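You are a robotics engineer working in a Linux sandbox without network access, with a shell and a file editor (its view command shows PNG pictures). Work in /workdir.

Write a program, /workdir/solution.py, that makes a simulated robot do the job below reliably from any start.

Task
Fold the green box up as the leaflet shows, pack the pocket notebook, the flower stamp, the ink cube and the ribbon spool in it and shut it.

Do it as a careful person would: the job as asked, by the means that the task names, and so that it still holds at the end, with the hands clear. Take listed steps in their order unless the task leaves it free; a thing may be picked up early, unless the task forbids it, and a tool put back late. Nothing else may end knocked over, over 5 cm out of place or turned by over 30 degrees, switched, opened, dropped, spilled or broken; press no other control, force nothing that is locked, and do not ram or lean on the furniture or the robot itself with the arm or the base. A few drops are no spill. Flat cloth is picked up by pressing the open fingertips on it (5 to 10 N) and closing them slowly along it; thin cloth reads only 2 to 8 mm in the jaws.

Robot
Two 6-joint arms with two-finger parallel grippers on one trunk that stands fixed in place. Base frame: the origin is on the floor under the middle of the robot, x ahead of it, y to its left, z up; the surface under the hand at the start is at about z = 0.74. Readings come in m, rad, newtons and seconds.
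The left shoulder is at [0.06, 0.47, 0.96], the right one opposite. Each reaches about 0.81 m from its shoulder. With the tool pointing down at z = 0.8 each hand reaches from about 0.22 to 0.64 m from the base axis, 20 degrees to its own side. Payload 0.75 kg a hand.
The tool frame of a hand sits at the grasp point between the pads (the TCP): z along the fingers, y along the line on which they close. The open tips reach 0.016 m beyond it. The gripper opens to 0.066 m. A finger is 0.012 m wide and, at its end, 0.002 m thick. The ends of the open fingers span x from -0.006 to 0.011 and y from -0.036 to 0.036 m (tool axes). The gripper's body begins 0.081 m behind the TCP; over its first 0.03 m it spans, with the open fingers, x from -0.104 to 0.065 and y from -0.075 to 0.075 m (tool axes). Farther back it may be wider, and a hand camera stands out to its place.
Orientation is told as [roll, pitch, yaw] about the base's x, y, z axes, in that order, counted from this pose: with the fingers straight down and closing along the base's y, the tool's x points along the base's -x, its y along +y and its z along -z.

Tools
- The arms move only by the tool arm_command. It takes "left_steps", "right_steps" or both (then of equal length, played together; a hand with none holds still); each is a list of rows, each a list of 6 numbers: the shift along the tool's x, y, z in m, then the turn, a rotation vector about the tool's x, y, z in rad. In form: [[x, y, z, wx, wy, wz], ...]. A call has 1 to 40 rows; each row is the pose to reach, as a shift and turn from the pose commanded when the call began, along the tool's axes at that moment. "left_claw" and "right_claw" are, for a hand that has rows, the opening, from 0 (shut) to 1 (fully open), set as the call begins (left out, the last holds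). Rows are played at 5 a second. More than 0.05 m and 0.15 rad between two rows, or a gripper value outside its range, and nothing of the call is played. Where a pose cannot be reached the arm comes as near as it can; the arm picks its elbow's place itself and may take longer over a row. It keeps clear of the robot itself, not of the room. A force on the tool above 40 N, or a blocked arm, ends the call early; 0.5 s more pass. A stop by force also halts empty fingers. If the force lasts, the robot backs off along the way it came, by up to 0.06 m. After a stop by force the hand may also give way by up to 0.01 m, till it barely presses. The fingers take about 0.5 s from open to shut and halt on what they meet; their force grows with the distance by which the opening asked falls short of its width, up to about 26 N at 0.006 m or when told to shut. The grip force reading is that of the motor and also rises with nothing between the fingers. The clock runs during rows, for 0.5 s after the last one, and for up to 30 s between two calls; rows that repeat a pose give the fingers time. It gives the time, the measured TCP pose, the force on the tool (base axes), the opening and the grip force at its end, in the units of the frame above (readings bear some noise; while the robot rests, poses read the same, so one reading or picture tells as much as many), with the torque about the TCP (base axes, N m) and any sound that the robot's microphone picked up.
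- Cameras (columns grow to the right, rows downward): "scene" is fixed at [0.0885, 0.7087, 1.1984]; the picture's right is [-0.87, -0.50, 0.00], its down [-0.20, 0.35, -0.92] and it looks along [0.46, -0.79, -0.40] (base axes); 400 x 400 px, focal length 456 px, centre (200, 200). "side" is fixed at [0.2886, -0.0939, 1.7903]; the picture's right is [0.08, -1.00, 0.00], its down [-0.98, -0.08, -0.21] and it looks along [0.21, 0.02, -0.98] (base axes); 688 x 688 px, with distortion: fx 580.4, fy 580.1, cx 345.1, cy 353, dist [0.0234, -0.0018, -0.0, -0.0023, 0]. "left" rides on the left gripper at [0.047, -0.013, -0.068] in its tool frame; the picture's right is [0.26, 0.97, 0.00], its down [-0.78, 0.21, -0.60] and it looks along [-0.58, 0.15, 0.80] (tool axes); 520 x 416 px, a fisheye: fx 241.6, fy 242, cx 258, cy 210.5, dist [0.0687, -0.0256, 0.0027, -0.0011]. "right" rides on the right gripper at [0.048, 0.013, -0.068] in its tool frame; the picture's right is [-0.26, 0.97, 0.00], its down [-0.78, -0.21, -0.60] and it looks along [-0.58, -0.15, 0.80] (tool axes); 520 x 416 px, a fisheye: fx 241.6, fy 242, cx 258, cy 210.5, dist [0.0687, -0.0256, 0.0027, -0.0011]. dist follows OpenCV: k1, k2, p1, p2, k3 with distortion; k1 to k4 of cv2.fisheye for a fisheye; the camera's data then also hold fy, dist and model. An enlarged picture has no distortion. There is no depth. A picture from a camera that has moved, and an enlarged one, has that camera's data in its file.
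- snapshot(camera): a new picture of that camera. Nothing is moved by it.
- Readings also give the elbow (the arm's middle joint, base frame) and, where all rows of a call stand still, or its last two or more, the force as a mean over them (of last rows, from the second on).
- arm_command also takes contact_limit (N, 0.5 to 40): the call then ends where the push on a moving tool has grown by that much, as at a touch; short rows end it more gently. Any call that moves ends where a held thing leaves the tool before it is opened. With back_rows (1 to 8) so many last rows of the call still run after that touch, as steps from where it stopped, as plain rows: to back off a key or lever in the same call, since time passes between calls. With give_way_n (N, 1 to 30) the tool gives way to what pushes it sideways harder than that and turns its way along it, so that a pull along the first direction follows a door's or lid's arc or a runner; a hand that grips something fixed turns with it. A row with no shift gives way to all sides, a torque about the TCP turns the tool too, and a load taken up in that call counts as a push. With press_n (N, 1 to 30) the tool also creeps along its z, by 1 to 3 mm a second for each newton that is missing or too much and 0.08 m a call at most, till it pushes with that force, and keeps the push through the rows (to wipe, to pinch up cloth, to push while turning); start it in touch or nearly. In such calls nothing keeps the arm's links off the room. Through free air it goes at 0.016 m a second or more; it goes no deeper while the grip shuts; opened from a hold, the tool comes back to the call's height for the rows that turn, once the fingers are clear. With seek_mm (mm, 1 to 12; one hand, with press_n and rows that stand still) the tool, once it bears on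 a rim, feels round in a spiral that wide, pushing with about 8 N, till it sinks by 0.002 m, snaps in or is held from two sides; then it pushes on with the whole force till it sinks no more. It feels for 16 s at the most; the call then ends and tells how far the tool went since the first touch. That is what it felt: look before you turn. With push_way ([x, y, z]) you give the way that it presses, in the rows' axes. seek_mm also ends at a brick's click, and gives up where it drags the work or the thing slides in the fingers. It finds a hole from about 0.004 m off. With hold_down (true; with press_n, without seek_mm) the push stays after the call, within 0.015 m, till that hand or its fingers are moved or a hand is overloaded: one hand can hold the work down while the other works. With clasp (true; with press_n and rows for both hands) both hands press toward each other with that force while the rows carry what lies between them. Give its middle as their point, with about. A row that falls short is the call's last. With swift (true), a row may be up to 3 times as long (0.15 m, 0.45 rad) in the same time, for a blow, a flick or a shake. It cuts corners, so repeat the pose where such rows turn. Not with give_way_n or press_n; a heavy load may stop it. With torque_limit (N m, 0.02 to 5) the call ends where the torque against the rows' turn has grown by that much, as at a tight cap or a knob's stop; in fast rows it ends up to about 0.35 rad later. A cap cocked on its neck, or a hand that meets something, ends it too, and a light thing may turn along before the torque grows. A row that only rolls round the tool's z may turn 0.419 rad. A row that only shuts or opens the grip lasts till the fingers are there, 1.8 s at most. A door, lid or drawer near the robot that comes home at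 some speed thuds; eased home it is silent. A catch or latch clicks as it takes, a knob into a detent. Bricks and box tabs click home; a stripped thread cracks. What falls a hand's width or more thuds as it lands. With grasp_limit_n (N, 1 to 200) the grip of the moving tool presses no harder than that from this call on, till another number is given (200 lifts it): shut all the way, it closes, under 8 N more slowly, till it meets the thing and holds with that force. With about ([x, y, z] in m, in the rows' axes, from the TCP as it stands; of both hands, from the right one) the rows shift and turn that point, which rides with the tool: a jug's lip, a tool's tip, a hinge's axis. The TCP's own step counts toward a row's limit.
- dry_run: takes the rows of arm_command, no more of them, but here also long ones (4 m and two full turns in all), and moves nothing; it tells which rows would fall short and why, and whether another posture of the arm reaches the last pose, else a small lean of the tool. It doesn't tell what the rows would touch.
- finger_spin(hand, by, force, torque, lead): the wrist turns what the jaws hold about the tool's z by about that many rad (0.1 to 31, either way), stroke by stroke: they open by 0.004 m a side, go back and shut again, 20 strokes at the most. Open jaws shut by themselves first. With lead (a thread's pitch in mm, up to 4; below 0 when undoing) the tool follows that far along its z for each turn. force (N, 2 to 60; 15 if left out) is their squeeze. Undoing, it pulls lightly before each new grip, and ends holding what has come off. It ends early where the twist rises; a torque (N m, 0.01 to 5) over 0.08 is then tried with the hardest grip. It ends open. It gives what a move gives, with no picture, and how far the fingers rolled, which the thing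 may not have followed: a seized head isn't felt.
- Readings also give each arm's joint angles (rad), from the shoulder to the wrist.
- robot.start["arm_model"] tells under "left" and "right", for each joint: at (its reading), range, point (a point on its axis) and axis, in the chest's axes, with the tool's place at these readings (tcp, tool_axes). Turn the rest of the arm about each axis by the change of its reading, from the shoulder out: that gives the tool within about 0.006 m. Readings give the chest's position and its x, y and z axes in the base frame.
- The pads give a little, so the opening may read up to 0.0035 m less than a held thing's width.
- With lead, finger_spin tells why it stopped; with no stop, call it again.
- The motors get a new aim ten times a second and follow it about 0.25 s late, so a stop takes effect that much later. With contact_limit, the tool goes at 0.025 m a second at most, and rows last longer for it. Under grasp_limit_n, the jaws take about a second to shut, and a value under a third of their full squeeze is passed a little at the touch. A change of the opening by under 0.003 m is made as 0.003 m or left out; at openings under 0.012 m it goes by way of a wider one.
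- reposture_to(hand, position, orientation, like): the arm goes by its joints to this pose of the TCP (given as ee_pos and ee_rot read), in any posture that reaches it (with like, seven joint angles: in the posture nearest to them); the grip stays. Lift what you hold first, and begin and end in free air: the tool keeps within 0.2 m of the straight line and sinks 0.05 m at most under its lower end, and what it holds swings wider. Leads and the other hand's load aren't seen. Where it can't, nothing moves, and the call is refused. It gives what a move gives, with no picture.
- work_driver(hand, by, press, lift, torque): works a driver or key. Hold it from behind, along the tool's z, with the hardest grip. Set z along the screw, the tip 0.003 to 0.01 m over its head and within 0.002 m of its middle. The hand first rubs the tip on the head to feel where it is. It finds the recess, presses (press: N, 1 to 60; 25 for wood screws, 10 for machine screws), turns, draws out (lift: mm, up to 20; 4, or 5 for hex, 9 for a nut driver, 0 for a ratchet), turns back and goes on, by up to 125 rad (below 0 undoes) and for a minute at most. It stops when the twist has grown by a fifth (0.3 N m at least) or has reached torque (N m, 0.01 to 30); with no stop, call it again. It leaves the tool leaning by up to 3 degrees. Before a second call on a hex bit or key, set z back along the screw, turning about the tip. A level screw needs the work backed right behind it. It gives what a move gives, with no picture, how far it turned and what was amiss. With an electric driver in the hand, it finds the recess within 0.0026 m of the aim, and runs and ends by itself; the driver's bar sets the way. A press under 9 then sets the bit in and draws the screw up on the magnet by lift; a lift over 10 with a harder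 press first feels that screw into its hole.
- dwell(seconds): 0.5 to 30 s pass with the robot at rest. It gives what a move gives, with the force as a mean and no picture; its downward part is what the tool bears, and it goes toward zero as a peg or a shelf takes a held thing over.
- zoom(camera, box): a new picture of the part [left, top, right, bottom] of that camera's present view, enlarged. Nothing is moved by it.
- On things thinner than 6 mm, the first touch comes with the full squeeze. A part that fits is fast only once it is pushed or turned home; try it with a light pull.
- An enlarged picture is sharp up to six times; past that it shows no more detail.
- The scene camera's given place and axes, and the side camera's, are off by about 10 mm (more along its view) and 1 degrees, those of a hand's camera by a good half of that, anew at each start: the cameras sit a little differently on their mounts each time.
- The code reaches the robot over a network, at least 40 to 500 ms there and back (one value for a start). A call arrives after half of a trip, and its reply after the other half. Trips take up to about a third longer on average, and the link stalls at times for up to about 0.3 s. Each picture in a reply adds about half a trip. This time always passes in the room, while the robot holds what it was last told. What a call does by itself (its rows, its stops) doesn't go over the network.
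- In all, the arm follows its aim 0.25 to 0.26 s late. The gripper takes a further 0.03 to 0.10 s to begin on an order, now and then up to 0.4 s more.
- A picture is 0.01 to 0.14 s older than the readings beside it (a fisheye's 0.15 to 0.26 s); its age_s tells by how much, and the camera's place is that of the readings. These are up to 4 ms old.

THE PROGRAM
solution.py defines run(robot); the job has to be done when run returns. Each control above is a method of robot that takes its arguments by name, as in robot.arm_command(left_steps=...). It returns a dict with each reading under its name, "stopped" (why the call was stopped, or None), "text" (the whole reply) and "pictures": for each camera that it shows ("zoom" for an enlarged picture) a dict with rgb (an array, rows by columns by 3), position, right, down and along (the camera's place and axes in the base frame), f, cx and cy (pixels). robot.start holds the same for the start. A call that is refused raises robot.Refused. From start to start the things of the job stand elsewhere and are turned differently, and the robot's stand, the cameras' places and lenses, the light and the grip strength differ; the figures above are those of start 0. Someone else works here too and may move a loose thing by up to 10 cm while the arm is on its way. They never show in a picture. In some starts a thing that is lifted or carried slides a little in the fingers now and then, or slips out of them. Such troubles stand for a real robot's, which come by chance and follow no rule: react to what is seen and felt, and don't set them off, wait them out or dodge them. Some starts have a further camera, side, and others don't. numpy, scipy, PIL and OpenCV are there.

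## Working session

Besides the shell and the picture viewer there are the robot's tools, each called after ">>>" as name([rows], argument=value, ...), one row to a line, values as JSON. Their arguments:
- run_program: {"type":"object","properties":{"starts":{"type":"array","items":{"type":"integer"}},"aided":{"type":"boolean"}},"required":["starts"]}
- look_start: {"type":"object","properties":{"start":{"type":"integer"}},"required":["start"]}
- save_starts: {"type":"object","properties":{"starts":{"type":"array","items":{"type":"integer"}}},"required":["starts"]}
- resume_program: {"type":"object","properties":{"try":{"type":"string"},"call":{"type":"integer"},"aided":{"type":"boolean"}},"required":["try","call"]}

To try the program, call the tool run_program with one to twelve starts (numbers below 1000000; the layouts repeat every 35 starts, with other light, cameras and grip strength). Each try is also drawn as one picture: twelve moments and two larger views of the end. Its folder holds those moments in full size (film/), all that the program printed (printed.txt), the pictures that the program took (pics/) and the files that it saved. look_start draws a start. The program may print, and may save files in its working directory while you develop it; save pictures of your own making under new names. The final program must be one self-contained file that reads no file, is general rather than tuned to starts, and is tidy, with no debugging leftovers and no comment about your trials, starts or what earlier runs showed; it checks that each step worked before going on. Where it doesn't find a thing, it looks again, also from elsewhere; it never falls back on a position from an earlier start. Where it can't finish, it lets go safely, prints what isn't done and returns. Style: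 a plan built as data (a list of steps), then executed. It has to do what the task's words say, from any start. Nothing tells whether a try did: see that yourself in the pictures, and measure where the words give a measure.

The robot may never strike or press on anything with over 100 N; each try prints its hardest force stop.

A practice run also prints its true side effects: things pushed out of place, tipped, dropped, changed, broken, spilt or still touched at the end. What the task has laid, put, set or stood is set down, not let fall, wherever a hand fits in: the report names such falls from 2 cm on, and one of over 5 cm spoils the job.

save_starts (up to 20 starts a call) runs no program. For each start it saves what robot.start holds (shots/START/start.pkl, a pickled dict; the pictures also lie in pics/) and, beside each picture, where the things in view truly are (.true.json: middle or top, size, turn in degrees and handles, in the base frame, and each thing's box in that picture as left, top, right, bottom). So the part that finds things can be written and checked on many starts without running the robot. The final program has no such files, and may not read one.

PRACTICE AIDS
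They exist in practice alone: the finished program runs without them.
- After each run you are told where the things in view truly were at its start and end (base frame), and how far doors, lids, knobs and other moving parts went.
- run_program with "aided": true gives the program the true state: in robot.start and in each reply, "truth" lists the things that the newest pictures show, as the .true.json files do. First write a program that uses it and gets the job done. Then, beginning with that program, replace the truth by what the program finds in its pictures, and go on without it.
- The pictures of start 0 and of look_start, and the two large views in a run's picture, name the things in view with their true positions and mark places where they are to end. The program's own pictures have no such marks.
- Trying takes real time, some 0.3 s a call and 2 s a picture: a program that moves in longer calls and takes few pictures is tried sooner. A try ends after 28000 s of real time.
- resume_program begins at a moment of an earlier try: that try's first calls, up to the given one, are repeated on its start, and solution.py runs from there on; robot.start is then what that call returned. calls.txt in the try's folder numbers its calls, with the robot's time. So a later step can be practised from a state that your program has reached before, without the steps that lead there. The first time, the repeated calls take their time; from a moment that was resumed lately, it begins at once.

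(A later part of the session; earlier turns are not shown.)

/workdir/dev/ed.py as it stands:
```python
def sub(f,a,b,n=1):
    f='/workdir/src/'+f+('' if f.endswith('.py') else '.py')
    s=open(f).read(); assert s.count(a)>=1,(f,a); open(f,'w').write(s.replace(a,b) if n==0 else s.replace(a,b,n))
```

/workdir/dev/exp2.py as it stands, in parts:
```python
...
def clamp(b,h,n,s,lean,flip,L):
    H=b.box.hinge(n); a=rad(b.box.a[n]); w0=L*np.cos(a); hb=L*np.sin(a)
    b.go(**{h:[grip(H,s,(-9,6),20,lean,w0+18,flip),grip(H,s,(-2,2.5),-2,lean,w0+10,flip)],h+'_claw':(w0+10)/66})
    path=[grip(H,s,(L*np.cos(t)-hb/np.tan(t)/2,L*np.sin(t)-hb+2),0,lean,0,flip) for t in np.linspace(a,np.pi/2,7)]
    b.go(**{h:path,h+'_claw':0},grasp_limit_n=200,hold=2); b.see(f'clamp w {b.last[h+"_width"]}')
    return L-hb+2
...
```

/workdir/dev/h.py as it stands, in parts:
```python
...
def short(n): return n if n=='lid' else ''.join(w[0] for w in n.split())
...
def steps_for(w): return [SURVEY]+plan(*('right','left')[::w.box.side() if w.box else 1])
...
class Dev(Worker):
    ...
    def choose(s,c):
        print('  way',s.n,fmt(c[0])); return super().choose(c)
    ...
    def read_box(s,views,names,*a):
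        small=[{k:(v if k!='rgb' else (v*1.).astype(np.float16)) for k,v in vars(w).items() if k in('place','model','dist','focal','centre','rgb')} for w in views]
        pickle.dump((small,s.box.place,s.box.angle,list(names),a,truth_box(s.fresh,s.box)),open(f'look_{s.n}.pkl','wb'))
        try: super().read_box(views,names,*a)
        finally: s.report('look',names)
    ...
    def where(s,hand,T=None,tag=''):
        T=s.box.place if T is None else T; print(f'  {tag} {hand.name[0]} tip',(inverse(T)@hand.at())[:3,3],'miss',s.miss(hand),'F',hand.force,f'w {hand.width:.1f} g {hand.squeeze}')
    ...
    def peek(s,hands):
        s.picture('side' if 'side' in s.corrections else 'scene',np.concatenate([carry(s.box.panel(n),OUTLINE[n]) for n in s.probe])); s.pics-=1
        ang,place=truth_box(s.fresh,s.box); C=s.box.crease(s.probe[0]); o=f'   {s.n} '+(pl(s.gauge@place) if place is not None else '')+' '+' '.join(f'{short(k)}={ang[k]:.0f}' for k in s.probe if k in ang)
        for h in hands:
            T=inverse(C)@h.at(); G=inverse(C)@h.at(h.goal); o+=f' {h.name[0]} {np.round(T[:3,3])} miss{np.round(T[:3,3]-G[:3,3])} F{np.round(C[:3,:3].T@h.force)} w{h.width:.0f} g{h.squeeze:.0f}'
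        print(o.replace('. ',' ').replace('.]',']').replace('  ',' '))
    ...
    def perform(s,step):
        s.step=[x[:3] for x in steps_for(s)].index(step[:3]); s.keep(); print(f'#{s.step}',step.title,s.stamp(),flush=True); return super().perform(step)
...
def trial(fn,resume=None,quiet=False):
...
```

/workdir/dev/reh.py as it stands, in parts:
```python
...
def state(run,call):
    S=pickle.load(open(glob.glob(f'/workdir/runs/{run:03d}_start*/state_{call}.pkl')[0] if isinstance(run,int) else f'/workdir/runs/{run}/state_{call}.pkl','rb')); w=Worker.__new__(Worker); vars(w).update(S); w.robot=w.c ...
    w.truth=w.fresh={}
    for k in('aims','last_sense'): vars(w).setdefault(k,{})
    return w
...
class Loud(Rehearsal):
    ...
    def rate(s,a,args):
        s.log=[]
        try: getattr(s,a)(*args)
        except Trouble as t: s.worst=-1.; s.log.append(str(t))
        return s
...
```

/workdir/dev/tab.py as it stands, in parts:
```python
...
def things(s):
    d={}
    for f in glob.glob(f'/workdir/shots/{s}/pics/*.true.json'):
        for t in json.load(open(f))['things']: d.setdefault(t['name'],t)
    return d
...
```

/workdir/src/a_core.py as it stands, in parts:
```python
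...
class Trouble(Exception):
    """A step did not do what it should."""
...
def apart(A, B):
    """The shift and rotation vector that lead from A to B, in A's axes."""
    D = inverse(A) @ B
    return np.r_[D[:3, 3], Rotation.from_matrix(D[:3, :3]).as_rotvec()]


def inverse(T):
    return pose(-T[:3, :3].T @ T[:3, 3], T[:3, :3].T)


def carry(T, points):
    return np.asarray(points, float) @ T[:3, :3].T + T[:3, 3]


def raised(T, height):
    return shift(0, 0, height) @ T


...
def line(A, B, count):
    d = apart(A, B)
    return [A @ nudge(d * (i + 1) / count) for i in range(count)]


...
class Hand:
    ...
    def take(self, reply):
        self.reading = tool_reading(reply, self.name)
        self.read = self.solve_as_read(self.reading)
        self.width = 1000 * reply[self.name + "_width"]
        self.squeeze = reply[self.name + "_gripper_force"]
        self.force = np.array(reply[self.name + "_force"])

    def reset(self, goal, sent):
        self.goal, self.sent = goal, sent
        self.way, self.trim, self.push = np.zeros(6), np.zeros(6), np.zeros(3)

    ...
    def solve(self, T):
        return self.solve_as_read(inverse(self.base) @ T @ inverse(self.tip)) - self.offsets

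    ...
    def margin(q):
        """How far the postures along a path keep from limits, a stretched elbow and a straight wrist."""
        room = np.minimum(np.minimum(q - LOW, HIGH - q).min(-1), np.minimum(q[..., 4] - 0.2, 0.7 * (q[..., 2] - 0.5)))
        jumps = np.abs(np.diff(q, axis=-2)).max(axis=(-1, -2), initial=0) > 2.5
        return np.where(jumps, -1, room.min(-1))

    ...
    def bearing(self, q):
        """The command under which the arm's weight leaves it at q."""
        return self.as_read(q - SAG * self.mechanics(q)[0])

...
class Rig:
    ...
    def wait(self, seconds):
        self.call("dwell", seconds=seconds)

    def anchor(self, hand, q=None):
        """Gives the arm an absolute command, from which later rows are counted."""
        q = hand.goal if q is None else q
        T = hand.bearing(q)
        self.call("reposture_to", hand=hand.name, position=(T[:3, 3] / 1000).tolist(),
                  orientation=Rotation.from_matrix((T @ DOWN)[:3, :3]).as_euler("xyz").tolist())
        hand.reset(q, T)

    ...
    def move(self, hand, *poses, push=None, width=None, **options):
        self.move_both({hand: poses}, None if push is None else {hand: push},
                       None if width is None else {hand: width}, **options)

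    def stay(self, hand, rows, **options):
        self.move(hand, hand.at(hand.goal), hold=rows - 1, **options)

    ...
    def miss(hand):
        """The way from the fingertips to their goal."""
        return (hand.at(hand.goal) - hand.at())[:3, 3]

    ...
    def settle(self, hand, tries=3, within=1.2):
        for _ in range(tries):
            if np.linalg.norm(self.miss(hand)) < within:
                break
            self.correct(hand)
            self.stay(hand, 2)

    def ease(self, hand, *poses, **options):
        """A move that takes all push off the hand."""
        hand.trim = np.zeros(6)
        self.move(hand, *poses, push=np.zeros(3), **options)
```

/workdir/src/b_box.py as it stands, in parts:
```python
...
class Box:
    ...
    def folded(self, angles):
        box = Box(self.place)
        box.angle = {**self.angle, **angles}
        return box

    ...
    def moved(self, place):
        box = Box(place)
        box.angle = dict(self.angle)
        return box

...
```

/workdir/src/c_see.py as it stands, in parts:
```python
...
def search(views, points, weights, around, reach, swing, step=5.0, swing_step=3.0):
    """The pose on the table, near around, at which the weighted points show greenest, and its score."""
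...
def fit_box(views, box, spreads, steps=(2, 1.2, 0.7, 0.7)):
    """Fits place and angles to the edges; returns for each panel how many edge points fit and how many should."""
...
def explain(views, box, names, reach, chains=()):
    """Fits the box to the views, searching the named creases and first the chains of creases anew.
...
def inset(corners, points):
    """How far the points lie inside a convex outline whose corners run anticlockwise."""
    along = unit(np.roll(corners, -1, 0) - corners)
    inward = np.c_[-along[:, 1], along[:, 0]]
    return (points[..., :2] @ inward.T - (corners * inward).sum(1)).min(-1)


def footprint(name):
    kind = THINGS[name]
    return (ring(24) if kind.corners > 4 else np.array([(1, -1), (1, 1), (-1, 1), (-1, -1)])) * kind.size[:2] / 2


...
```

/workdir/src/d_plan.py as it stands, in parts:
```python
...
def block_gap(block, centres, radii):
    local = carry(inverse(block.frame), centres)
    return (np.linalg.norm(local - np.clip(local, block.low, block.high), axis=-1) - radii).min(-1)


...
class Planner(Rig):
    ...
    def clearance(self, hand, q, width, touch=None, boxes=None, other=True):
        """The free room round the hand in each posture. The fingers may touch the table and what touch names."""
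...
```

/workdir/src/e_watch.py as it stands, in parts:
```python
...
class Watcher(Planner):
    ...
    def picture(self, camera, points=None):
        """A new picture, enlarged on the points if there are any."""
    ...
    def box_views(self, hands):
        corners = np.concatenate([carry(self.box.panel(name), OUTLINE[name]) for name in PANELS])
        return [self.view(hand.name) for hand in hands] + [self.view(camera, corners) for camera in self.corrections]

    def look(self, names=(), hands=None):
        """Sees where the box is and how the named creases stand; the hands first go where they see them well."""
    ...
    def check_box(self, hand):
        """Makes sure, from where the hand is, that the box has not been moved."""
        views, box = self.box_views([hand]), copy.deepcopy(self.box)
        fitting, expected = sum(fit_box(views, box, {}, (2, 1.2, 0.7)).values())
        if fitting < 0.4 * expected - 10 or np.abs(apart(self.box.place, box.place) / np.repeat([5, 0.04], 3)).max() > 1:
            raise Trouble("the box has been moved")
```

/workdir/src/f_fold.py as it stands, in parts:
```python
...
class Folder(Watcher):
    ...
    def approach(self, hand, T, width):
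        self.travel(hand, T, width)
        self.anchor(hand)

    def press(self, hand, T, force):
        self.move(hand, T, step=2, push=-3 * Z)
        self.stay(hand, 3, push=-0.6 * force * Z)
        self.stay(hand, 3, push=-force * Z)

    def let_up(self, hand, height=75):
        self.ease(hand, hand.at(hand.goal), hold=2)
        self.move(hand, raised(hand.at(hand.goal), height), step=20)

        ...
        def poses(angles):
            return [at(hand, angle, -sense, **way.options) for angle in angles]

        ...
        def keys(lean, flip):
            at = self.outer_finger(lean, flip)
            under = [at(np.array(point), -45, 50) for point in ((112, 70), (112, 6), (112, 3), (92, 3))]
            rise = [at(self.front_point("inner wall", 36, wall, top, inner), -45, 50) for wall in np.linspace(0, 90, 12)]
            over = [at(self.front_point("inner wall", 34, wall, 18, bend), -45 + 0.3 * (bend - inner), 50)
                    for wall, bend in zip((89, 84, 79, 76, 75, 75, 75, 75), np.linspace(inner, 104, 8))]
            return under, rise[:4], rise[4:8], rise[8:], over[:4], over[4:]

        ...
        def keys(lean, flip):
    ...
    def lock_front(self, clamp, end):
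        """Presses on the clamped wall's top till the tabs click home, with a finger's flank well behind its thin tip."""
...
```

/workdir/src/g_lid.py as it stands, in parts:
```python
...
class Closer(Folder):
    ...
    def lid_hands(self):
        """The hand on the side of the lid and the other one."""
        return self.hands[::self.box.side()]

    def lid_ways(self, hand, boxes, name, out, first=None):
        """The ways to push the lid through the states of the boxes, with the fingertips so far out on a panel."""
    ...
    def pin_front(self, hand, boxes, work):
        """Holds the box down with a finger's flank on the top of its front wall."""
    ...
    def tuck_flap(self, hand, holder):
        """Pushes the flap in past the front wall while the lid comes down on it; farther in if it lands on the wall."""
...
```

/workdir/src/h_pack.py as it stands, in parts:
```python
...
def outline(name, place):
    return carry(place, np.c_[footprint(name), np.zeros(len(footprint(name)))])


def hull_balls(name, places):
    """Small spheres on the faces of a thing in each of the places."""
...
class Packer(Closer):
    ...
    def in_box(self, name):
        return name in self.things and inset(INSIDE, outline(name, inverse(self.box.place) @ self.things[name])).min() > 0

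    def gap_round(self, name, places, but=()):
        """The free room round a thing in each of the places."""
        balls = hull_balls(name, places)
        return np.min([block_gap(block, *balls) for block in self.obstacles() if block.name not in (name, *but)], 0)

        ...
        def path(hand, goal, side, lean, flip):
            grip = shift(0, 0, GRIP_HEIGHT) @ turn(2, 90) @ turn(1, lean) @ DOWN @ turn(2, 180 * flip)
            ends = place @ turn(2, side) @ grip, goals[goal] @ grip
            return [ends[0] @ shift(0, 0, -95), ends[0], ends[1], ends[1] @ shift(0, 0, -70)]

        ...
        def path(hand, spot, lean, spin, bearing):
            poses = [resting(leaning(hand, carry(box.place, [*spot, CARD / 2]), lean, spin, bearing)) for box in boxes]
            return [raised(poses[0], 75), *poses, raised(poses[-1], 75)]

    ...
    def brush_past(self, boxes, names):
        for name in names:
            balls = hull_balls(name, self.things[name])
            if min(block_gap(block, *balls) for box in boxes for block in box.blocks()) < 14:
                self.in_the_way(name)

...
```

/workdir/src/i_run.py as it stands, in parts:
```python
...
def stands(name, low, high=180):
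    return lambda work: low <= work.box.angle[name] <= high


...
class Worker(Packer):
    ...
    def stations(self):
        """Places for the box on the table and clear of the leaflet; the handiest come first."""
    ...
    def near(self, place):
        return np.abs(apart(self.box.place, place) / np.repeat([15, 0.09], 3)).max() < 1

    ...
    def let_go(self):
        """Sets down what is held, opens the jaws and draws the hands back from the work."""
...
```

```bash
cd /workdir; for r in runs/11[0-3]_start* runs/10[5-9]_start*; do [ -f $r/log.txt ] && sed -n '/^#2[56] shut/,$p' $r/log.txt | grep "^  look" | head -1 | sed "s|^|$(basename $r)|" | cut -c1-150; done; python3 - <<'E'
import sys; sys.path.insert(0,'/workdir/dev')
from looks import *
E
awk '$1>=409 && $1<=418' runs/113_start54/trace.txt | cut -c1-120; ls runs/113_start54/pics | awk -F_ '$1>=412 && $1<=420' | grep png
```

```text
111_start11  look 1175 (410,-19,-1.2) err(0.7,-0.3,0.2) wt=96/78 iw=88/100 lid=70/70 rlw=126/95 lf=84/84
111_start13  look 1087 (406,-19,-1.1) err(0.8,-0.2,-0.1) wt=124/78 iw=46/101 lid=68/68 lf=88/83
111_start15  look 1209 (410,-26,-1.9) err(0.1,0.9,-0.1) iw=80/100 lid=69/69 rlw=97/94 lf=83/83
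111_start16  look 1073 (410,-23,-1.7) err(1.3,0.9,-0.3) wt=88/79 iw=96/100 lid=68/69 lf=88/83
111_start18  look 1140 (387,-6,-178.8) err(-0.5,0.1,-0.2) wt=114/81 iw=68/98 lid=70/70 llw=97/94 lf=85/83
111_start4  look 1039 (410,-20,-0.5) err(1.7,0.2,0.0) wt=116/80 iw=38/99 lid=69/69 rlw=97/94 lf=86/84
111_start6  look 1048 (409,-24,-0.3) err(0.4,0.3,-0.2) wt=118/82 iw=50/97 lid=70/69 lf=84/84
111_start7  look 1047 (409,-22,-1.2) err(1.0,-0.5,0.2) wt=125/79 iw=52/100 lid=70/70 lf=84/83
111_start9  look 1064 (409,-22,-0.6) err(0.7,0.3,-0.1) wt=71/80 iw=102/99 lid=68/69 lf=87/84
113_start35  look 1167 (409,-23,-1.1) err(0.3,-0.3,0.2) wt=104/87 iw=56/92 lid=69/69 lf=85/84
113_start36  look 1082 (410,-24,-1.2) err(1.4,-0.5,-0.2) wt=119/77 iw=60/102 lid=68/69 rlw=97/94 lf=88/84
113_start40  look 1107 (414,-36,-0.7) err(0.4,-0.4,-0.1) wt=91/73 iw=92/106 lid=69/69 lf=84/83
113_start43  look 1162 (411,-22,-1.2) err(0.8,-0.0,0.1) iw=70/92 lid=69/69 lf=89/84
113_start47  look 1211 (412,-22,-0.2) err(0.9,0.2,0.0) wt=96/82 iw=86/97 lid=54/68 lf=91/83
113_start54  look 1178 (387,-25,-0.3) err(0.7,0.2,-0.0) wt=123/79 iw=56/100 lid=70/69 lf=84/84
113_start57  look 1136 (410,-25,-2.5) err(1.2,1.2,0.0) wt=104/79 iw=64/100 lid=69/69 lf=84/84
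113_start67  look 1183 (410,-52,-0.8) err(0.4,-0.5,-0.1) rbe=87/90 wt=96/87 iw=88/92 lid=69/69 lf=87/86
113_start69  look 1206 (413,-39,-179.6) err(-1.1,0.2,-0.2) iw=104/99 lid=69/69 lf=83/82
106_start17  look 1153 (414,-40,-179.5) err(-2.2,0.5,-0.1) wt=81/86 iw=102/93 lid=73/71 lf=82/81
106_start2  look 1194 (412,-34,-178.9) err(-0.4,-0.3,-0.1) wt=80/77 lid=71/70 lf=85/84
106_start28  look 1165 (411,-79,-0.4) err(0.3,0.1,0.0) wt=111/78 iw=72/101
106_start3  look 1150 (412,-22,-0.9) err(-0.3,-0.2,0.0) rbe=87/90 wt=73/78 iw=98/100 lid=68/68 lf=83/80
106_start32  look 1408 (410,-78,0.5) err(0.4,-0.0,0.3) wt=87/79 iw=86/100 lid=70/69 lf=79/78
106_start5  look 1192 (409,-25,-1.2) err(1.0,0.8,-0.3) wt=109/74 iw=66/105 lid=67/68 lf=87/84
106_start8  look 1291 (414,-23,-1.2) err(0.5,0.1,0.0) rbe=86/90 wt=84/74 iw=94/105 lid=68/68 lf=81/80
410 892s travel:145<park:155
411 893s anchor:266<park:156
412 895s travel:145<approach:26 | l* [-40 56 77] m[0 1 -1] F[-5 10 2] w0 g26
413 896s anchor:266<approach:27 | l [-40 56 77] m[0 1 -1] F[-1 1 -1] w0 g26
417 900s let_go:170<perform:182 | l* [-40 56 77] m[0 0 0] F[2 -4 0] w0 g26
418 902s let_go:170<perform:182 | l* [-48 70 119] m[0 1 0] F[7 -12 -3] w0 g26
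```

```bash
cd /workdir; ls runs/113_start54/pics | awk -F_ '$1>=405 && $1<=470' | grep png | tr '\n' ' '; grep -n "" runs/113_start54/calls.txt | sed -n '412,418p' | cut -c1-140; ls runs/113_start54/*.pkl | tr '\n' ' ' | sed 's|runs/113_start54/||g'; cat dev/pic.py
```

```text
405_zoom.png 406_zoom.png 432_left.png 433_right.png 434_zoom.png 435_zoom.png 441_right.png 442_zoom.png 443_zoom.png 454_left.png 455_right.png 456_zoom.png 457_zoom.png 463_left.png 464_zoom.png 465_zoom.png 412:412 895.2 s arm_command
413:413 896.3 s reposture_to
414:414 896.7 s snapshot
415:415 897.2 s zoom
416:416 897.7 s zoom
417:417 899.6 s arm_command
418:418 901.6 s arm_command
cams.pkl look_1025.pkl look_1049.pkl look_1074.pkl look_1097.pkl look_1123.pkl look_1150.pkl look_1178.pkl look_1207.pkl look_131.pkl look_163.pkl look_186.pkl look_206.pkl look_244.pkl look_276.pkl look_299.pkl look_319.pkl look_353.pkl look_388.pkl look_409.pkl look_430.pkl look_453.pkl look_489.pkl look_523.pkl look_559.pkl look_582.pkl look_592.pkl look_628.pkl look_648.pkl look_709.pkl look_739.pkl look_768.pkl look_791.pkl look_811.pkl look_846.pkl look_867.pkl look_886.pkl look_919.pkl look_943.pkl look_963.pkl look_996.pkl state_0.pkl state_1025.pkl state_1049.pkl state_1074.pkl state_1123.pkl state_1150.pkl state_1213.pkl state_131.pkl state_206.pkl state_244.pkl state_319.pkl state_353.pkl state_388.pkl state_489.pkl state_523.pkl state_559.pkl state_592.pkl state_628.pkl state_709.pkl state_739.pkl state_768.pkl state_811.pkl state_82.pkl state_846.pkl state_886.pkl state_919.pkl state_963.pkl state_996.pkl """pic.py RUN_startS lookcall[:views] ... -> dev/m.png (raw views side by side)"""
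import sys; sys.path.insert(0,'/workdir/dev')
from looks import *
ims=[]
for a in sys.argv[1:]:
    if a.endswith('.png'): im=cv2.imread(a); ims.append(cv2.resize(im,(480,400))); continue
    run,call,*sel=a.split(':'); views=load(f'/workdir/runs/{run}/look_{call}.pkl')[0]
    for i,v in enumerate(views):
        if not sel or str(i) in sel[0]: ims.append(cv2.resize(np.clip(v.rgb*1.3,0,255).astype(np.uint8)[...,::-1],(480,400)))
while len(ims)%3 and len(ims)>3: ims.append(0*ims[0])
cv2.imwrite('/workdir/dev/m.png',np.vstack([np.hstack(ims[i:i+3]) for i in range(0,len(ims),3)]))
```

```bash
cd /workdir; cat dev/ed.py; cat > /tmp/e1.py <<'E'
import sys; sys.path.insert(0,'/workdir/dev')
from ed import sub
# ears
sub('i_run','''def ear_step(side, end, goal, high):
    name = f"{side} {end} ear"
    return Step(f"turn in the {name}", "turn_ear", [name, goal], [f"{side} side", name], stands(name, 72, high))''',
'''def ear_step(side, end, goal, low, high):
    name = f"{side} {end} ear"
    return Step(f"turn in the {name}", "turn_ear", [name, goal], [f"{side} side", name], stands(name, low, high))''')
sub('i_run','ear_step(side, "front", 85, 97)','ear_step(side, "front", 85, 72, 97)')
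sub('i_run','ear_step(side, "back", 87, 100)','ear_step(side, "back", 92, 87, 100)')
sub('i_run','''            if LOCK in steps[:index] and not LOCK.done(self):''','''            if LOCK in steps[:index] and self.box.angle["front wall"] < 80:''')
# packed things ride with the box
sub('h_pack','''INSIDE = np.array([(-77, -64), (77, -64), (77, 75), (-77, 75)], float)
''','')
sub('h_pack','''def outline(name, place):
    return carry(place, np.c_[footprint(name), np.zeros(len(footprint(name)))])


''','')
sub('h_pack','''    def in_box(self, name):
        return name in self.things and inset(INSIDE, outline(name, inverse(self.box.place) @ self.things[name])).min() > 0

''','')
sub('c_see','''def thing_block(name, place):''','''def corners_at(name, place):
    return carry(place, np.c_[footprint(name), np.zeros(len(footprint(name)))])


def thing_block(name, place):''')
sub('b_box','''FRONT_WALLS, LID =''','''INSIDE = np.array([(-77, -64), (77, -64), (77, 75), (-77, 75)], float)
FRONT_WALLS, LID =''')
sub('b_box','''    def side(self):''','''    def near(self, place, way, rad):
        return np.abs(apart(self.place, place) / np.repeat([way, rad], 3)).max() < 1

    def side(self):''')
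sub('d_plan','''    def obstacles(self, boxes=None):''','''    def in_box(self, name):
        return name in self.things and inset(INSIDE, corners_at(name, inverse(self.box.place) @ self.things[name])).min() > 0

    def assume(self, place):
        """Takes the box, with what is in it, to be at a place."""
        motion = place @ inverse(self.box.place)
        self.things.update({name: motion @ self.things[name] for name in filter(self.in_box, self.things)})
        self.box = self.box.moved(place)

    def obstacles(self, boxes=None):''')
sub('i_run','''    def assume(self, place):
        """Takes the box, with what is in it, to be at a place."""
        motion = place @ inverse(self.box.place)
        self.things.update({name: motion @ self.things[name] for name in filter(self.in_box, self.things)})
        self.box.place = place
        self.brush_past([self.box], self.ignored)

''','')
sub('i_run','''                    trial.assume(place)
''','''                    trial.assume(place)
                    trial.brush_past([trial.box], others)
''')
sub('i_run','''    def near(self, place):
        return np.abs(apart(self.box.place, place) / np.repeat([15, 0.09], 3)).max() < 1

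''','')
sub('i_run','lambda work: work.near(next(work.stations()))','lambda work: work.box.near(next(work.stations()), 15, 0.09)')
sub('e_watch','''            raise Trouble("the box does not look as it should")
        self.box = box
''','''            raise Trouble("the box does not look as it should")
        self.assume(box.place)
        self.box = box
''')
sub('e_watch','''        views, box = self.box_views([hand]), copy.deepcopy(self.box)
        fitting, expected = sum(fit_box(views, box, {}, (2, 1.2, 0.7)).values())
        if fitting < 0.4 * expected - 10 or np.abs(apart(self.box.place, box.place) / np.repeat([5, 0.04], 3)).max() > 1:
            raise Trouble("the box has been moved")''','''        views, box = self.box_views([hand]), self.box.folded({})
        fitting, expected = sum(fit_box(views, box, {}, (2, 1.2, 0.7)).values())
        if fitting < 0.4 * expected - 10 or not box.near(self.box.place, 5, 0.04):
            box = self.box.folded({})
            explain(views, box, [], 130)
        if not box.near(self.box.place, 5, 0.04):
            raise Trouble("the box has been moved")''')
# lock
sub('f_fold','''        self.move(hand, raised(down, 12))
        self.settle(hand)
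        self.move(hand, down, step=2, push=-3 * Z)
        for force in (10, 16, 20, 23, 26, 28, 30, 32, 34):
            self.stay(hand, 4, push=-force * Z)
            if np.linalg.norm(hand.force) > (31 if self.clicks >= 2 else 35):
                break
        self.wait(10)
        self.let_up(hand, 50)
        self.ease(clamp, clamp.at(clamp.goal), width=24, hold=3)
        self.let_up(clamp)''','''        self.move(hand, raised(down, 12))
        if self.miss(hand)[2] < -9:
            self.stay(hand, 2, push=-2 * Z)
            self.unclamp(clamp)
            self.let_up(hand, 60)
            raise Trouble("the inner wall has sprung up past the finger")
        self.settle(hand)
        self.move(hand, down, step=2, push=-3 * Z)
        for force in (10, 16, 20, 23, 26, 28, 30, 32, 34):
            self.stay(hand, 4, push=-force * Z)
            if np.linalg.norm(hand.force) > (31 if self.clicks >= 2 else 35):
                break
        self.wait(10)
        self.let_up(hand, 50)
        self.unclamp(clamp)

    def unclamp(self, hand):
        self.ease(hand, hand.at(hand.goal), width=24, hold=3)
        self.let_up(hand)''')
# shut
sub('g_lid','''        self.look(["lid", "lid flap"], [holder])
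        self.tuck_flap(hand, holder)''','''        held = dict(self.box.angle)
        self.look([], [holder])
        self.box.angle = held
        self.tuck_flap(hand, holder)''')
E
python3 /tmp/e1.py; grep -n "outline(" src/*.py | head
```

```text
def sub(f,a,b,n=1):
    f='/workdir/src/'+f+('' if f.endswith('.py') else '.py')
    s=open(f).read(); assert s.count(a)>=1,(f,a); open(f,'w').write(s.replace(a,b) if n==0 else s.replace(a,b,n))
```

```bash
cd /workdir; cat > /tmp/e2.py <<'E'
import sys; sys.path.insert(0,'/workdir/dev')
from ed import sub
sub('h_pack','''    def gap_round(self, name, places, but=()):
        """The free room round a thing in each of the places."""
        balls = hull_balls(name, places)
        return np.min([block_gap(block, *balls) for block in self.obstacles() if block.name not in (name, *but)], 0)
''','''    def gap_round(self, name, places, but=(), boxes=None):
        """The free room round a thing in each of the places."""
        balls = hull_balls(name, places)
        return np.min([block_gap(block, *balls) for block in self.obstacles(boxes) if block.name not in (name, *but)], 0)
''')
sub('h_pack','''        heights, found = np.array([14, 36, 62, 90, 125, 160, 195, 230]), []
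''','''        heights, found = np.array([14, 36, 62, 90, 125, 160, 195, 230]), []
        boxes = [self.box.folded({"back wall": sway * self.box.angle["back wall"]}) for sway in (0.8, 1.2)]
''')
sub('h_pack','''            free = ((self.gap_round(name, poses) > 8) & (hand.margin(q[..., None, :]) > 0)
                    & (self.clearance(hand, q, hand.width, []) > 6))
            free[:2, [0, -1]] |= free[2, [0, -1]]
            lifts = np.pad(free.argmax(0), 2, mode="edge")
            lifts = sliding_window_view(lifts, 5).max(1)
            if free[lifts, np.arange(len(level))].all():
                falls = heights[lifts] + 400 * (inset(self.table, level[:, :3, 3]) < 15)
                found.append((np.maximum(falls, 25).sum(), list(poses[lifts, np.arange(len(level))])))
''','''            room = np.minimum(self.gap_round(name, poses, (), boxes) + 4, self.clearance(hand, q, hand.width, None, boxes))
            room[hand.margin(q[..., None, :]) <= 0] = 0
            room[:2, inset(INSIDE, carry(inverse(self.box.place), level[:, :3, 3])) > 0] = 0
            room[:2, [0, -1]] = np.maximum(room[:2, [0, -1]], room[2, [0, -1]] * (room[2, [1, -2]] > 0))
            for least, cost in ((15, 1), (8, 3), (1, 9)):
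                lifts = sliding_window_view(np.pad((room > least).argmax(0), 2, mode="edge"), 5).max(1)
                if (room[lifts, np.arange(len(level))] > least).all():
                    falls = heights[lifts] + 400 * (inset(self.table, level[:, :3, 3]) < 15)
                    found.append((cost * np.maximum(falls, 25).sum(), list(poses[lifts, np.arange(len(level))])))
''')
sub('h_pack','''room[2, [0, -1]] * (room[2, [1, -2]] > 0))''','''room[2, [0, -1]])''')
sub('h_pack','''        self.settle(hand)
        self.move(hand, raised(goal @ grip, 8), step=8)
        self.settle(hand, 2)
        self.set_down(hand, goal @ grip, release)
''','''        self.settle(hand)
        if inset(INSIDE, carry(inverse(self.box.place), goal[:3, 3])) > 0:
            goal = self.follow_box(hand, goal)
        self.move(hand, raised(goal @ grip, 8), step=8)
        if self.miss(hand)[2] < -8:
            raise Trouble(f"the {name} does not come down")
        self.settle(hand, 2)
        self.set_down(hand, goal @ grip, release)
''')
sub('h_pack','''    def set_down(self, hand, T, release):''','''    def follow_box(self, hand, goal):
        """Takes a hand that is over the box, and its goal, along if the box has been moved."""
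        before = self.box.place
        try:
            self.check_box(hand)
        except Trouble:
            self.read_box(self.box_views([hand]), [])
            self.move(hand, self.box.place @ inverse(before) @ hand.at(hand.goal))
            self.settle(hand)
        return self.box.place @ inverse(before) @ goal

    def set_down(self, hand, T, release):''')
E
python3 /tmp/e2.py; cat dev/reh.py dev/simall.py | head -70
```

```text
import sys; sys.path.insert(0,'/workdir/dev')
from h import *
import h as H
def state(run,call):
    S=pickle.load(open(glob.glob(f'/workdir/runs/{run:03d}_start*/state_{call}.pkl')[0] if isinstance(run,int) else f'/workdir/runs/{run}/state_{call}.pkl','rb')); w=Worker.__new__(Worker); vars(w).update(S); w.robot=w.cameras=None
    w.truth=w.fresh={}
    for k in('aims','last_sense'): vars(w).setdefault(k,{})
    return w
def base_state():
    w=state(78,78)
    for hand in w.hands: hand.offsets*=0; hand.base=np.eye(4)
    return w
class Loud(Rehearsal):
    def choose(s,c): s.log.append(fmt(c[0])); return super().choose(c)
    def rate(s,a,args):
        s.log=[]
        try: getattr(s,a)(*args)
        except Trouble as t: s.worst=-1.; s.log.append(str(t))
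        return s
if __name__=='__main__':
    w=state(sys.argv[1] if '_' in sys.argv[1] else int(sys.argv[1]),int(sys.argv[2]))
    for st in steps_for(w)[int(sys.argv[3]):int(sys.argv[4]) if len(sys.argv)>4 else None]:
        t=time.time(); r=Loud(w).rate(st.action,st.arguments); print(f'{st.title}: {r.worst:.2f} {time.time()-t:.1f}s',r.log)
        w.box,w.things=r.box,r.things
"""offline planning of the whole job on every layout"""
import sys; sys.path.insert(0,'/workdir/dev')
from reh import *
import v as V
class Sim(Worker):
    play=Rehearsal.play; call=anchor=look=read_box=box_views=check_box=see_thing=Rehearsal.skip
    gripping=staticmethod(Rehearsal.gripping)
    def seek(s,n): pass
    def slide(s,g): s.ev.append('>'+pl(g)); super().slide(g)
    def put_aside(s,n): s.ev.append('a:'+short(n)); super().put_aside(n)
def make(s):
    f=f'/tmp/lay{s}.pkl'
    if not os.path.exists(f):
        st,ts=V.shot(s); B=V.true_place(ts); views=[]
        for c,p in st['pictures'].items():
            w=table_colour(p); v=View(p,camera_pose(p),np.array([1.13,1.04,.83]) if w is None else w); g=v.place
            if place_on_blank(v,Box(B),110,12)[1]<60: v.place=g
            views.append(v)
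        lf=find_leaflet(views); tb=find_table(views)
        R=sorted(glob.glob(f'/workdir/runs/1*_start{s}/state_*.pkl'),key=os.path.getmtime)
        for r in R[::-1]:
            S=pickle.load(open(r,'rb'))
            if S.get('table') is not None: lf,tb=S['leaflet'],S['table']; break
        pickle.dump((B,tuple(lf),tb,{n:shift(*np.array(ts[n]['centre'][:2])*1e3,TABLE)@turn(2,ts[n]['yaw']) for n in THINGS if n in ts}),open(f,'wb'))
    B,lf,tb,things=pickle.load(open(f,'rb'))
    w=base_state(); w.__class__=Sim; w.box=Box(B); w.leaflet=Block(*lf); w.table=tb; w.things=things; w.ignored=set(); w.brushed=set(); w.clicks=0; w.aims={}; w.last_sense={}
    for h in w.hands: h.goal=h.read=w.rest(h)
    return w
if __name__=='__main__':
  for s in map(int,sys.argv[1:]):
    t=time.time(); w=make(s); o=[]
    for k,st in enumerate(steps_for(w)):
        if not k or st.action=='pack' and st.arguments[0] not in w.things: continue
        w.ev=[]
        try:
            if st.watch is not None: w.make_room(st)
            w.worst=1; getattr(w,st.action)(*st.arguments)
            if st.action in('lift_front',): w.box.angle.update({'inner wall':20})
        except Trouble as e: o.append(f'#{k} {w.ev} FAIL {e}'); break
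        if w.ev or w.worst<FAIR: o.append(f'#{k} '+' '.join(w.ev)+(f' W{w.worst:.2f}' if w.worst<FAIR else ''))
    print(s,f'{time.time()-t:.0f}s L{pl(w.leaflet.frame)}',len(w.things),' | '.join(o),flush=True)
```

```bash
cd /workdir; cat > /tmp/t1.py <<'E'
import sys; sys.path.insert(0,'/workdir/dev')
from reh import *
class L(Loud):
    def carry_way(s,hand,name,grip,start,goal):
        t=time.time(); p=super().carry_way(hand,name,grip,start,goal); boxes=[s.box]
        q=hand.solve(np.array(p)@grip)
        s.log.append(''.join(f'{T[2,3]-TABLE:.0f} ' for T in p[::3])+f'| gap {s.gap_round(name,np.array(p)).min():.0f} cl {s.clearance(hand,q,hand.width).min():.0f} {time.time()-t:.1f}s'); return p
for run in sys.argv[1:]:
    call=int(re.search(r'#22 [^\[]*\[(\d+)',open(f'/workdir/runs/{run}/log.txt').read())[1])
    w=state(run,call); print(run)
    for st in steps_for(w)[22:26]:
        r=L(w).rate(st.action,st.arguments); print(f'  {r.worst:.2f}',r.log); w.box,w.things=r.box,r.things
E
nproc; (python3 /tmp/t1.py 113_start38 113_start47 & python3 /tmp/t1.py 113_start69 113_start54 > /tmp/o2; wait; cat /tmp/o2) 2>&1 | cut -c1-170
```

```text
2
113_start38
  0.43 ['l 0.43 go=0,si=180,le=25,fl=1', '14 36 37 126 197 197 198 198 93 | gap 17 cl 20 0.8s']
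  0.97 ['r 0.97 go=0,si=345,le=0,fl=0', '14 15 15 16 64 65 65 | gap 14 cl 20 0.5s']
  -1.00 ['no grip takes the flower stamp where it belongs']
  0.96 ['r 0.96 go=0,si=0,le=0,fl=0', '14 15 15 16 16 39 65 65 | gap 14 cl 20 0.4s']
113_start47
  0.48 ['l 0.48 go=0,si=0,le=25,fl=1', '14 14 63 63 63 64 64 65 65 65 65 | gap 16 cl 17 0.7s']
  0.97 ['r 0.97 go=0,si=0,le=0,fl=0', '14 15 15 16 16 17 65 65 | gap 15 cl 20 0.5s']
  -1.00 ['no grip takes the flower stamp where it belongs']
  0.96 ['r 0.96 go=0,si=90,le=0,fl=1', '14 15 15 16 16 39 65 65 | gap 15 cl 20 0.4s']
113_start69
  0.94 ['l 0.94 go=0,si=0,le=0,fl=0', '14 15 15 64 64 65 65 | gap 13 cl 20 0.5s']
  -1.00 ['no grip takes the ribbon spool where it belongs']
  0.96 ['l 0.96 go=0,si=270,le=0,fl=0', '14 15 15 16 16 65 65 65 | gap 14 cl 20 0.4s']
  -1.00 ['no grip takes the ink cube where it belongs']
113_start54
  0.64 ['l 0.64 go=0,si=180,le=25,fl=1', '14 14 63 63 64 127 127 128 128 93 | gap 16 cl 16 0.8s']
  0.98 ['r 0.98 go=0,si=345,le=0,fl=0', '14 15 16 64 65 65 | gap 15 cl 20 0.6s']
  -0.07 ['l -0.07 go=1,si=180,le=25,fl=1', '14 14 15 15 63 64 92 92 65 65 65 65 | gap 12 cl 17 0.8s']
  0.98 ['r 0.98 go=0,si=0,le=0,fl=0', '14 15 64 65 65 | gap 15 cl 20 0.5s']
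```

```bash
cd /workdir; ls runs/113_start*/state_1183.pkl runs/113_start*/state_614.pkl; cat >> dev/h.py <<'E'
def adopt(b):
    for h in b.hands:
        h.take(b.robot.start); h.reset(h.read,h.bearing(h.read))
E
cat > solution.py <<'E'
import sys; sys.path.insert(0,'/workdir/dev')
from h import *
def go(b):
    adopt(b)
    for h in b.hands: b.anchor(h)
    b.box.angle.update({'back wall':52,'lid':55})
    b.look(LID)
    hand,holder=b.lid_hands()
    wall, lid = b.box.angle["back wall"], b.box.angle["lid"]
    end = max(48, lid + 3)
    folds = list(zip((wall - 12, wall, (wall + 90) / 2, 90, 90, 90), lid + (end - lid) * np.array([0, 0, 0.1, 0.2, 0.6, 1])))
    boxes = [b.box.folded(dict(zip(LID, fold))) for fold in folds]
    way = b.choose(b.lid_ways(hand, boxes, "lid", 115))
    sweep = hand.at(way.postures)
    way_out = b.pin_front(holder, boxes[-1:], way)
    b.stay(holder,3,push=-20*Z)
    b.approach(hand, sweep[0], 0)
    b.probe=['back wall','lid','lid flap','left lid wing','right lid wing','left back ear','right back ear']
    P=[sweep[1]]+line(sweep[1],sweep[2],4)+line(sweep[2],sweep[3],4)+[sweep[-1]]
    for T in P:
        b.move(hand,T,step=6); b.where(holder)
run=trial(go,(113,1183))
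E
```

```text
runs/113_start47/state_1183.pkl
runs/113_start59/state_614.pkl
```

>>> resume_program(try="113_start47", call=1241, aided=true)

```text
start 47: the program ran to its end; ended at 2773 s after 44 calls; force stops 0; side effects: kit box lid is still touched; kit box roll is still touched; picture: runs/114_start47/film.png
truly, at the start (base frame, m): green box middle [0.324, 0.016, 0.741], turned 27.0 degrees; pocket notebook middle [0.334, 0.406, 0.748], turned 33.0 degrees; green box inside top [0.324, 0.017, 0.743], turned 27.0 degrees; flower stamp middle [0.435, 0.268, 0.75], turned 91.0 degrees; ink cube middle [0.474, -0.249, 0.75], turned -18.0 degrees; ribbon spool middle [0.349, -0.246, 0.749], turned -158.0 degrees; green box right back ear middle [0.374, 0.159, 0.741], turned to 0.0 degrees (shut 90.0, open 0.0); green box right lid wing middle [0.317, 0.247, 0.741], turned to 0.0 degrees (shut 90.0, open 0.0); green box back wall middle [0.276, 0.109, 0.741], turned to -0.0 degrees (shut 90.0, open 0.0); green box right side middle [0.422, 0.067, 0.741], turned to 0.0 degrees (shut 90.0, open 0.0); green box lid middle [0.23, 0.198, 0.741], turned to -0.0 degrees (shut 90.0, open 0.0); green box front wall middle [0.373, -0.078, 0.741], turned to -0.0 degrees (shut 90.0, open 0.0); green box wall top middle [0.385, -0.102, 0.741], turned to -0.0 degrees (shut 90.0, open 0.0); green box inner wall middle [0.397, -0.125, 0.741], turned to 0.0 degrees (shut 90.0, open 0.0); green box left front ear middle [0.276, -0.13, 0.741], turned to -0.0 degrees (shut 90.0, open 0.0); green box lid flap middle [0.186, 0.283, 0.741], turned to 0.0 degrees (shut 90.0, open 0.0)
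truly, at the end (base frame, m): green box middle [0.419, -0.027, 0.741], turned -4.0 degrees; pocket notebook middle [0.422, -0.001, 0.751], turned -92.0 degrees; green box inside top [0.419, -0.025, 0.743], turned -4.0 degrees; flower stamp middle [0.367, -0.049, 0.753], turned -3.0 degrees; ink cube middle [0.467, -0.057, 0.753], turned -4.0 degrees; ribbon spool middle [0.419, -0.054, 0.752], turned 155.0 degrees; green box wall top middle [0.414, -0.105, 0.788], turned to 94.1 degrees (shut 90.0, open 0.0); green box inner wall middle [0.414, -0.102, 0.765], turned to 86.5 degrees (shut 90.0, open 0.0); green box front wall middle [0.414, -0.108, 0.765], turned to 90.2 degrees (shut 90.0, open 0.0); green box lid middle [0.421, -0.003, 0.832], turned to 61.7 degrees (shut 90.0, open 0.0); green box right front ear middle [0.471, -0.109, 0.765], turned to 89.8 degrees (shut 90.0, open 0.0); green box lid flap middle [0.415, -0.085, 0.878], turned to 26.2 degrees (shut 90.0, open 0.0); green box left front ear middle [0.357, -0.101, 0.764], turned to 89.8 degrees (shut 90.0, open 0.0); green box left lid wing middle [0.339, -0.011, 0.819], turned to 92.7 degrees (shut 90.0, open 0.0); green box right lid wing middle [0.502, -0.022, 0.819], turned to 88.7 degrees (shut 90.0, open 0.0); green box right side middle [0.505, -0.033, 0.765], turned to 90.8 degrees (shut 90.0, open 0.0)
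truly, parts that move: green box right back ear turns from 90 (shut) to 0 (open) degrees: 0 at the start, -75.5 to 149 on the way, 88 at the end; green box right lid wing turns from 90 (shut) to 0 (open) degrees: 0 at the start, -1.4 to 154.3 on the way, 88.7 at the end; green box back wall turns from 90 (shut) to 0 (open) degrees: -0 at the start, -1.5 to 90.5 on the way, 52.7 at the end; green box right side turns from 90 (shut) to 0 (open) degrees: 0 at the start, 0 to 159.8 on the way, 90.8 at the end; green box lid turns from 90 (shut) to 0 (open) degrees: -0 at the start, -0.8 to 89.8 on the way, 61.7 at the end; green box front wall turns from 90 (shut) to 0 (open) degrees: -0 at the start, -0.2 to 90.6 on the way, 90.2 at the end; green box wall top turns from 90 (shut) to 0 (open) degrees: -0 at the start, -0.5 to 94.1 on the way, 94.1 at the end; green box inner wall turns from 90 (shut) to 0 (open) degrees: 0 at the start, 0 to 128.3 on the way, 86.5 at the end
resumed /workdir/runs/113_start47/state_1183.pkl
  look 1193 (411,-24,-0.4) err(0.2,-0.0,0.2) wt=96/82 bw=53/53 lid=55/55
  way 1193 l 1.00 al=0,le=40,sw=0,sp=0
  way 1193 r 1.00 le=55,sw=0,sp=0
  1209 (411,-24,-0.4) lid=55 lf=26 llw=94 rlw=92 l [ -1 -3 146] miss[-1 1 -1] F[-7 6 -0] w0 g21
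   r tip [ -0.9 -57.9  45.2] miss [0.9 0.3 1.5] F [-3.1 -1.1 23.1] w 0.0 g 19.6
  1211 (411,-24,-0.4) lid=56 lf=26 llw=94 rlw=92 l [ -0 -15 144] miss[-0 1 -1] F[-7 7 1] w0 g21
   r tip [ -0.9 -57.8  45.2] miss [0.9 0.2 1.5] F [-2.6 -0.5 22.9] w 0.0 g 20.0
  1213 (411,-24,-0.4) lid=59 lf=26 llw=94 rlw=92 l [ 0 -27 142] miss[ 0 2 -1] F[-7 7 1] w0 g20
   r tip [ -0.9 -57.7  45.1] miss [0.9 0.1 1.6] F [-3.8 -1.5 22.1] w 0.0 g 20.1
  1215 (411,-24,-0.4) lid=60 lf=26 llw=94 rlw=92 l [ 0 -38 139] miss[ 0 2 -1] F[-8 7 2] w0 g20
   r tip [ -0.9 -57.7  45.1] miss [0.9 0.1 1.6] F [-2.5 -0.8 22.1] w 0.0 g 20.0
  1217 (411,-24,-0.3) lid=61 lf=26 llw=93 rlw=91 l [ 1 -48 138] miss[1 4 0] F[-12 13  6] w0 g21
   r tip [ -0.6 -58.4  44.8] miss [0.6 0.8 1.9] F [-2.1 -1.9 22.1] w 0.0 g 19.5
  1219 (415,-26,-1.0) lid=61 lf=26 llw=93 rlw=90 l [ 5 -57 141] miss[5 6 9] F[-14 18 13] w0 g20
   r tip [  2.2 -61.1  44.4] miss [-2.2  3.5  2.4] F [-1.9 -3.4 23.8] w 0.0 g 19.9
  1221 (423,-31,-4.3) lid=59 lf=26 llw=91 rlw=88 l [ 14 -63 139] miss[14 10 13] F[-13 20 16] w0 g21
   r tip [  6.5 -65.   44.4] miss [-6.4  7.5  2.4] F [-2.  -4.8 23.7] w 0.0 g 19.4
  1223 (424,-32,-4.8) lid=58 lf=26 llw=92 rlw=88 l [ 14 -74 134] miss[14 9 14] F[-15 21 16] w0 g20
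   r tip [  7.1 -65.9  43.9] miss [-7.1  8.3  2.8] F [-1.4 -4.5 21.9] w 0.0 g 20.0
  1225 (424,-31,-4.6) lid=60 lf=26 llw=93 rlw=89 l [ 10 -88 117] miss[10 6 4] F[-6 9 4] w0 g20
   r tip [  6.9 -64.6  44.3] miss [-6.9  7.   2.4] F [ 1.7 -1.1 21.7] w 0.0 g 20.3
  1227 (424,-31,-4.7) lid=62 lf=26 llw=93 rlw=89 l [ 7 -92 112] miss[7 5 3] F[-6 7 5] w0 g20
   r tip [  6.9 -64.4  44.3] miss [-6.9  6.8  2.4] F [ 0.5 -1.2 21.2] w 0.0 g 19.7
end [1227 p288 2772s real 64 cpu 12]
```

```bash
cd /workdir; cat > /tmp/e3.py <<'E'
import sys; sys.path.insert(0,'/workdir/dev')
from ed import sub
sub('g_lid','''    def pin_front(self, hand, boxes, work):
        """Holds the box down with a finger's flank on the top of its front wall."""''','''    def pin_front(self, hand, boxes, work):
        """Holds the box down with a finger's flank on the top of its front wall; harder where the wings may rub."""''')
sub('g_lid','''        self.press(hand, down, 10)
        return above, away''','''        self.press(hand, down, 10 if self.box.angle["lid"] < 35 else 20)
        return above, away''')
E
python3 /tmp/e3.py
cat > solution.py <<'E'
import sys; sys.path.insert(0,'/workdir/dev')
from h import *
def go(b):
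    adopt(b); b.clicks=0
    b.box.angle.update({'front wall':90,"wall top": 84, "inner wall": 96, "left front ear": 90, "right front ear": 90})
    clamp=b.left; clamp.push=-4*Z; clamp.sent=clamp.aim(clamp.read,-12*Z)
    b.probe=FRONT_WALLS; b.peek([clamp]); b.probe=None
    try: b.lock_front(clamp,-b.box.side())
    except Trouble as t: print(t)
    b.probe=FRONT_WALLS; b.peek([clamp]); b.probe=None
    b.let_go(); b.look(FRONT_WALLS)
    print(b.perform(LOCK))
run=trial(go,(113,614))
E
```

```text
(no output)
```

>>> resume_program(try="113_start59", call=647, aided=true)

```text
start 59: the program ran to its end; ended at 1518 s after 106 calls; force stops 0; side effects: none; picture: runs/115_start59/film.png
truly, at the start (base frame, m): green box middle [0.284, 0.22, 0.741], turned -158.0 degrees; pocket notebook middle [0.275, 0.479, 0.748], turned -16.0 degrees; green box inside top [0.285, 0.218, 0.743], turned -158.0 degrees; flower stamp middle [0.377, 0.463, 0.75], turned -51.0 degrees; ink cube middle [0.284, -0.145, 0.75], turned 100.0 degrees; ribbon spool middle [0.37, -0.243, 0.749], turned 45.0 degrees; green box right lid wing middle [0.268, -0.011, 0.741], turned to 0.0 degrees (shut 90.0, open 0.0); green box lid middle [0.36, 0.029, 0.741], turned to 0.0 degrees (shut 90.0, open 0.0); green box right back ear middle [0.221, 0.082, 0.741], turned to 0.0 degrees (shut 90.0, open 0.0); green box back wall middle [0.323, 0.122, 0.741], turned to -0.0 degrees (shut 90.0, open 0.0); green box lid flap middle [0.395, -0.06, 0.741], turned to 0.0 degrees (shut 90.0, open 0.0); green box left front ear middle [0.347, 0.36, 0.741], turned to -0.0 degrees (shut 90.0, open 0.0); green box left lid wing middle [0.454, 0.063, 0.741], turned to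 0.0 degrees (shut 90.0, open 0.0); green box right side middle [0.182, 0.179, 0.741], turned to 0.0 degrees (shut 90.0, open 0.0); green box left back ear middle [0.425, 0.163, 0.741], turned to 0.0 degrees (shut 90.0, open 0.0); green box left side middle [0.387, 0.26, 0.741], turned to 0.0 degrees (shut 90.0, open 0.0)
truly, at the end (base frame, m): green box middle [0.386, 0.083, 0.742], turned 179.0 degrees; pocket notebook middle [0.477, 0.523, 0.748], turned 0.0 degrees; green box inside top [0.386, 0.082, 0.743], turned 179.0 degrees; flower stamp middle [0.377, 0.463, 0.75], turned -51.0 degrees; ink cube middle [0.479, -0.496, 0.75], turned 91.0 degrees; ribbon spool middle [0.374, -0.498, 0.749], turned -22.0 degrees; green box right back ear middle [0.325, 0.004, 0.765], turned to 84.9 degrees (shut 90.0, open 0.0); green box right side middle [0.3, 0.084, 0.765], turned to 89.8 degrees (shut 90.0, open 0.0); green box wall top middle [0.387, 0.162, 0.789], turned to 82.1 degrees (shut 90.0, open 0.0); green box left back ear middle [0.445, 0.003, 0.765], turned to 85.6 degrees (shut 90.0, open 0.0); green box back wall middle [0.385, -0.022, 0.742], turned to -0.1 degrees (shut 90.0, open 0.0); green box right front ear middle [0.33, 0.163, 0.765], turned to 89.6 degrees (shut 90.0, open 0.0); green box front wall middle [0.387, 0.165, 0.765], turned to 89.4 degrees (shut 90.0, open 0.0); green box inner wall middle [0.387, 0.158, 0.766], turned to 97.0 degrees (shut 90.0, open 0.0); green box left side middle [0.472, 0.083, 0.765], turned to 90.7 degrees (shut 90.0, open 0.0); green box left front ear middle [0.444, 0.161, 0.765], turned to 89.6 degrees (shut 90.0, open 0.0)
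truly, parts that move: green box right lid wing turns from 90 (shut) to 0 (open) degrees: 0 at the start, 0 to 1.3 on the way, 1.3 at the end; green box lid turns from 90 (shut) to 0 (open) degrees: 0 at the start, -0.2 to 0.1 on the way, -0.1 at the end; green box right back ear turns from 90 (shut) to 0 (open) degrees: 0 at the start, -71.8 to 148.6 on the way, 84.9 at the end; green box back wall turns from 90 (shut) to 0 (open) degrees: -0 at the start, -1 to 7.7 on the way, -0.1 at the end; green box lid flap turns from 90 (shut) to 0 (open) degrees: 0 at the start, -0.1 to 0.2 on the way, 0 at the end; green box left front ear turns from 90 (shut) to 0 (open) degrees: -0 at the start, -76.9 to 145 on the way, 89.6 at the end; green box left lid wing turns from 90 (shut) to 0 (open) degrees: 0 at the start, 0 to 0.6 on the way, 0.4 at the end; green box right side turns from 90 (shut) to 0 (open) degrees: 0 at the start, 0 to 158.7 on the way, 89.8 at the end
resumed /workdir/runs/113_start59/state_614.pkl
  615 (406,51,-176.9) fw=91 wt=59 iw=120 l [39 -2 15] miss[0 0 0] F[-4 4 8] w8 g33
  way 616 r 1.00 al=-45,le=65,sw=-10,fl=0
the inner wall has sprung up past the finger
  627 (413,45,179.8) fw=52 wt=32 iw=78 l [39 -6 92] miss[ 1 -4 1] F[ 3 -3 -6] w24 g0
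  look 645 (413,45,179.7) err(-0.4,-0.3,-0.0) rfe=90/86 fw=55/52 wt=16/32 iw=94/78
#12 lock the inner wall [645 p145 1360s real 47 cpu 6]
  slide (385,80,180.0)
  way 645 l 1.00 wa=right side,al=0,le=0,fl=0
  look 665 (387,81,-179.9) err(-0.5,-0.7,0.1) rfe=90/87 fw=55/52 wt=16/32 iw=94/78
  way 665 l 0.88 le=15,fl=1
  way 667 r 0.92 sp=(-36, 62),le=20,sp=270,be=-30
  way 696 r 0.67 al=-35,le=65,sw=-10,fl=0
  TEXT 705 heard: click, click
  look 720 (389,82,179.4) err(-0.5,0.6,-0.2) fw=90/89 wt=101/82 iw=82/97
True
end [720 p159 1517s real 181 cpu 36]
```

```bash
cd /workdir; cat > solution.py <<'E'
import sys; sys.path.insert(0,'/workdir/dev')
from h import *
def go(b):
    adopt(b); b.clicks=0
    b.box.angle.update({'front wall':90,"wall top": 84, "inner wall": 96, "left front ear": 90, "right front ear": 90})
    clamp=b.left; clamp.push=-4*Z; clamp.sent=clamp.aim(clamp.read,-12*Z)
    def stop(h):
        b.where(b.right); b.where(b.left)
        pts=carry(b.box.place,[[-120,-120,0],[120,120,0],[120,-120,160],[-120,120,160]])
        ims=[b.picture(c,pts)['rgb'] for c in b.corrections]+[b.picture(c)['rgb'] for c in('left','right')]
        cv2.imwrite('mine.png',np.hstack([cv2.resize(np.clip(i*1.5,0,255).astype(np.uint8)[...,::-1],(520,460)) for i in ims[:3]]))
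        print(b.fresh.keys(),{short(k):v.get('now') for k,v in b.fresh.items()})
        raise RuntimeError
    b.unclamp=stop
    b.keep=lambda:0
    b.lock_front(clamp,-b.box.side())
run=trial(go,(113,614))
E
```

```text
(no output)
```

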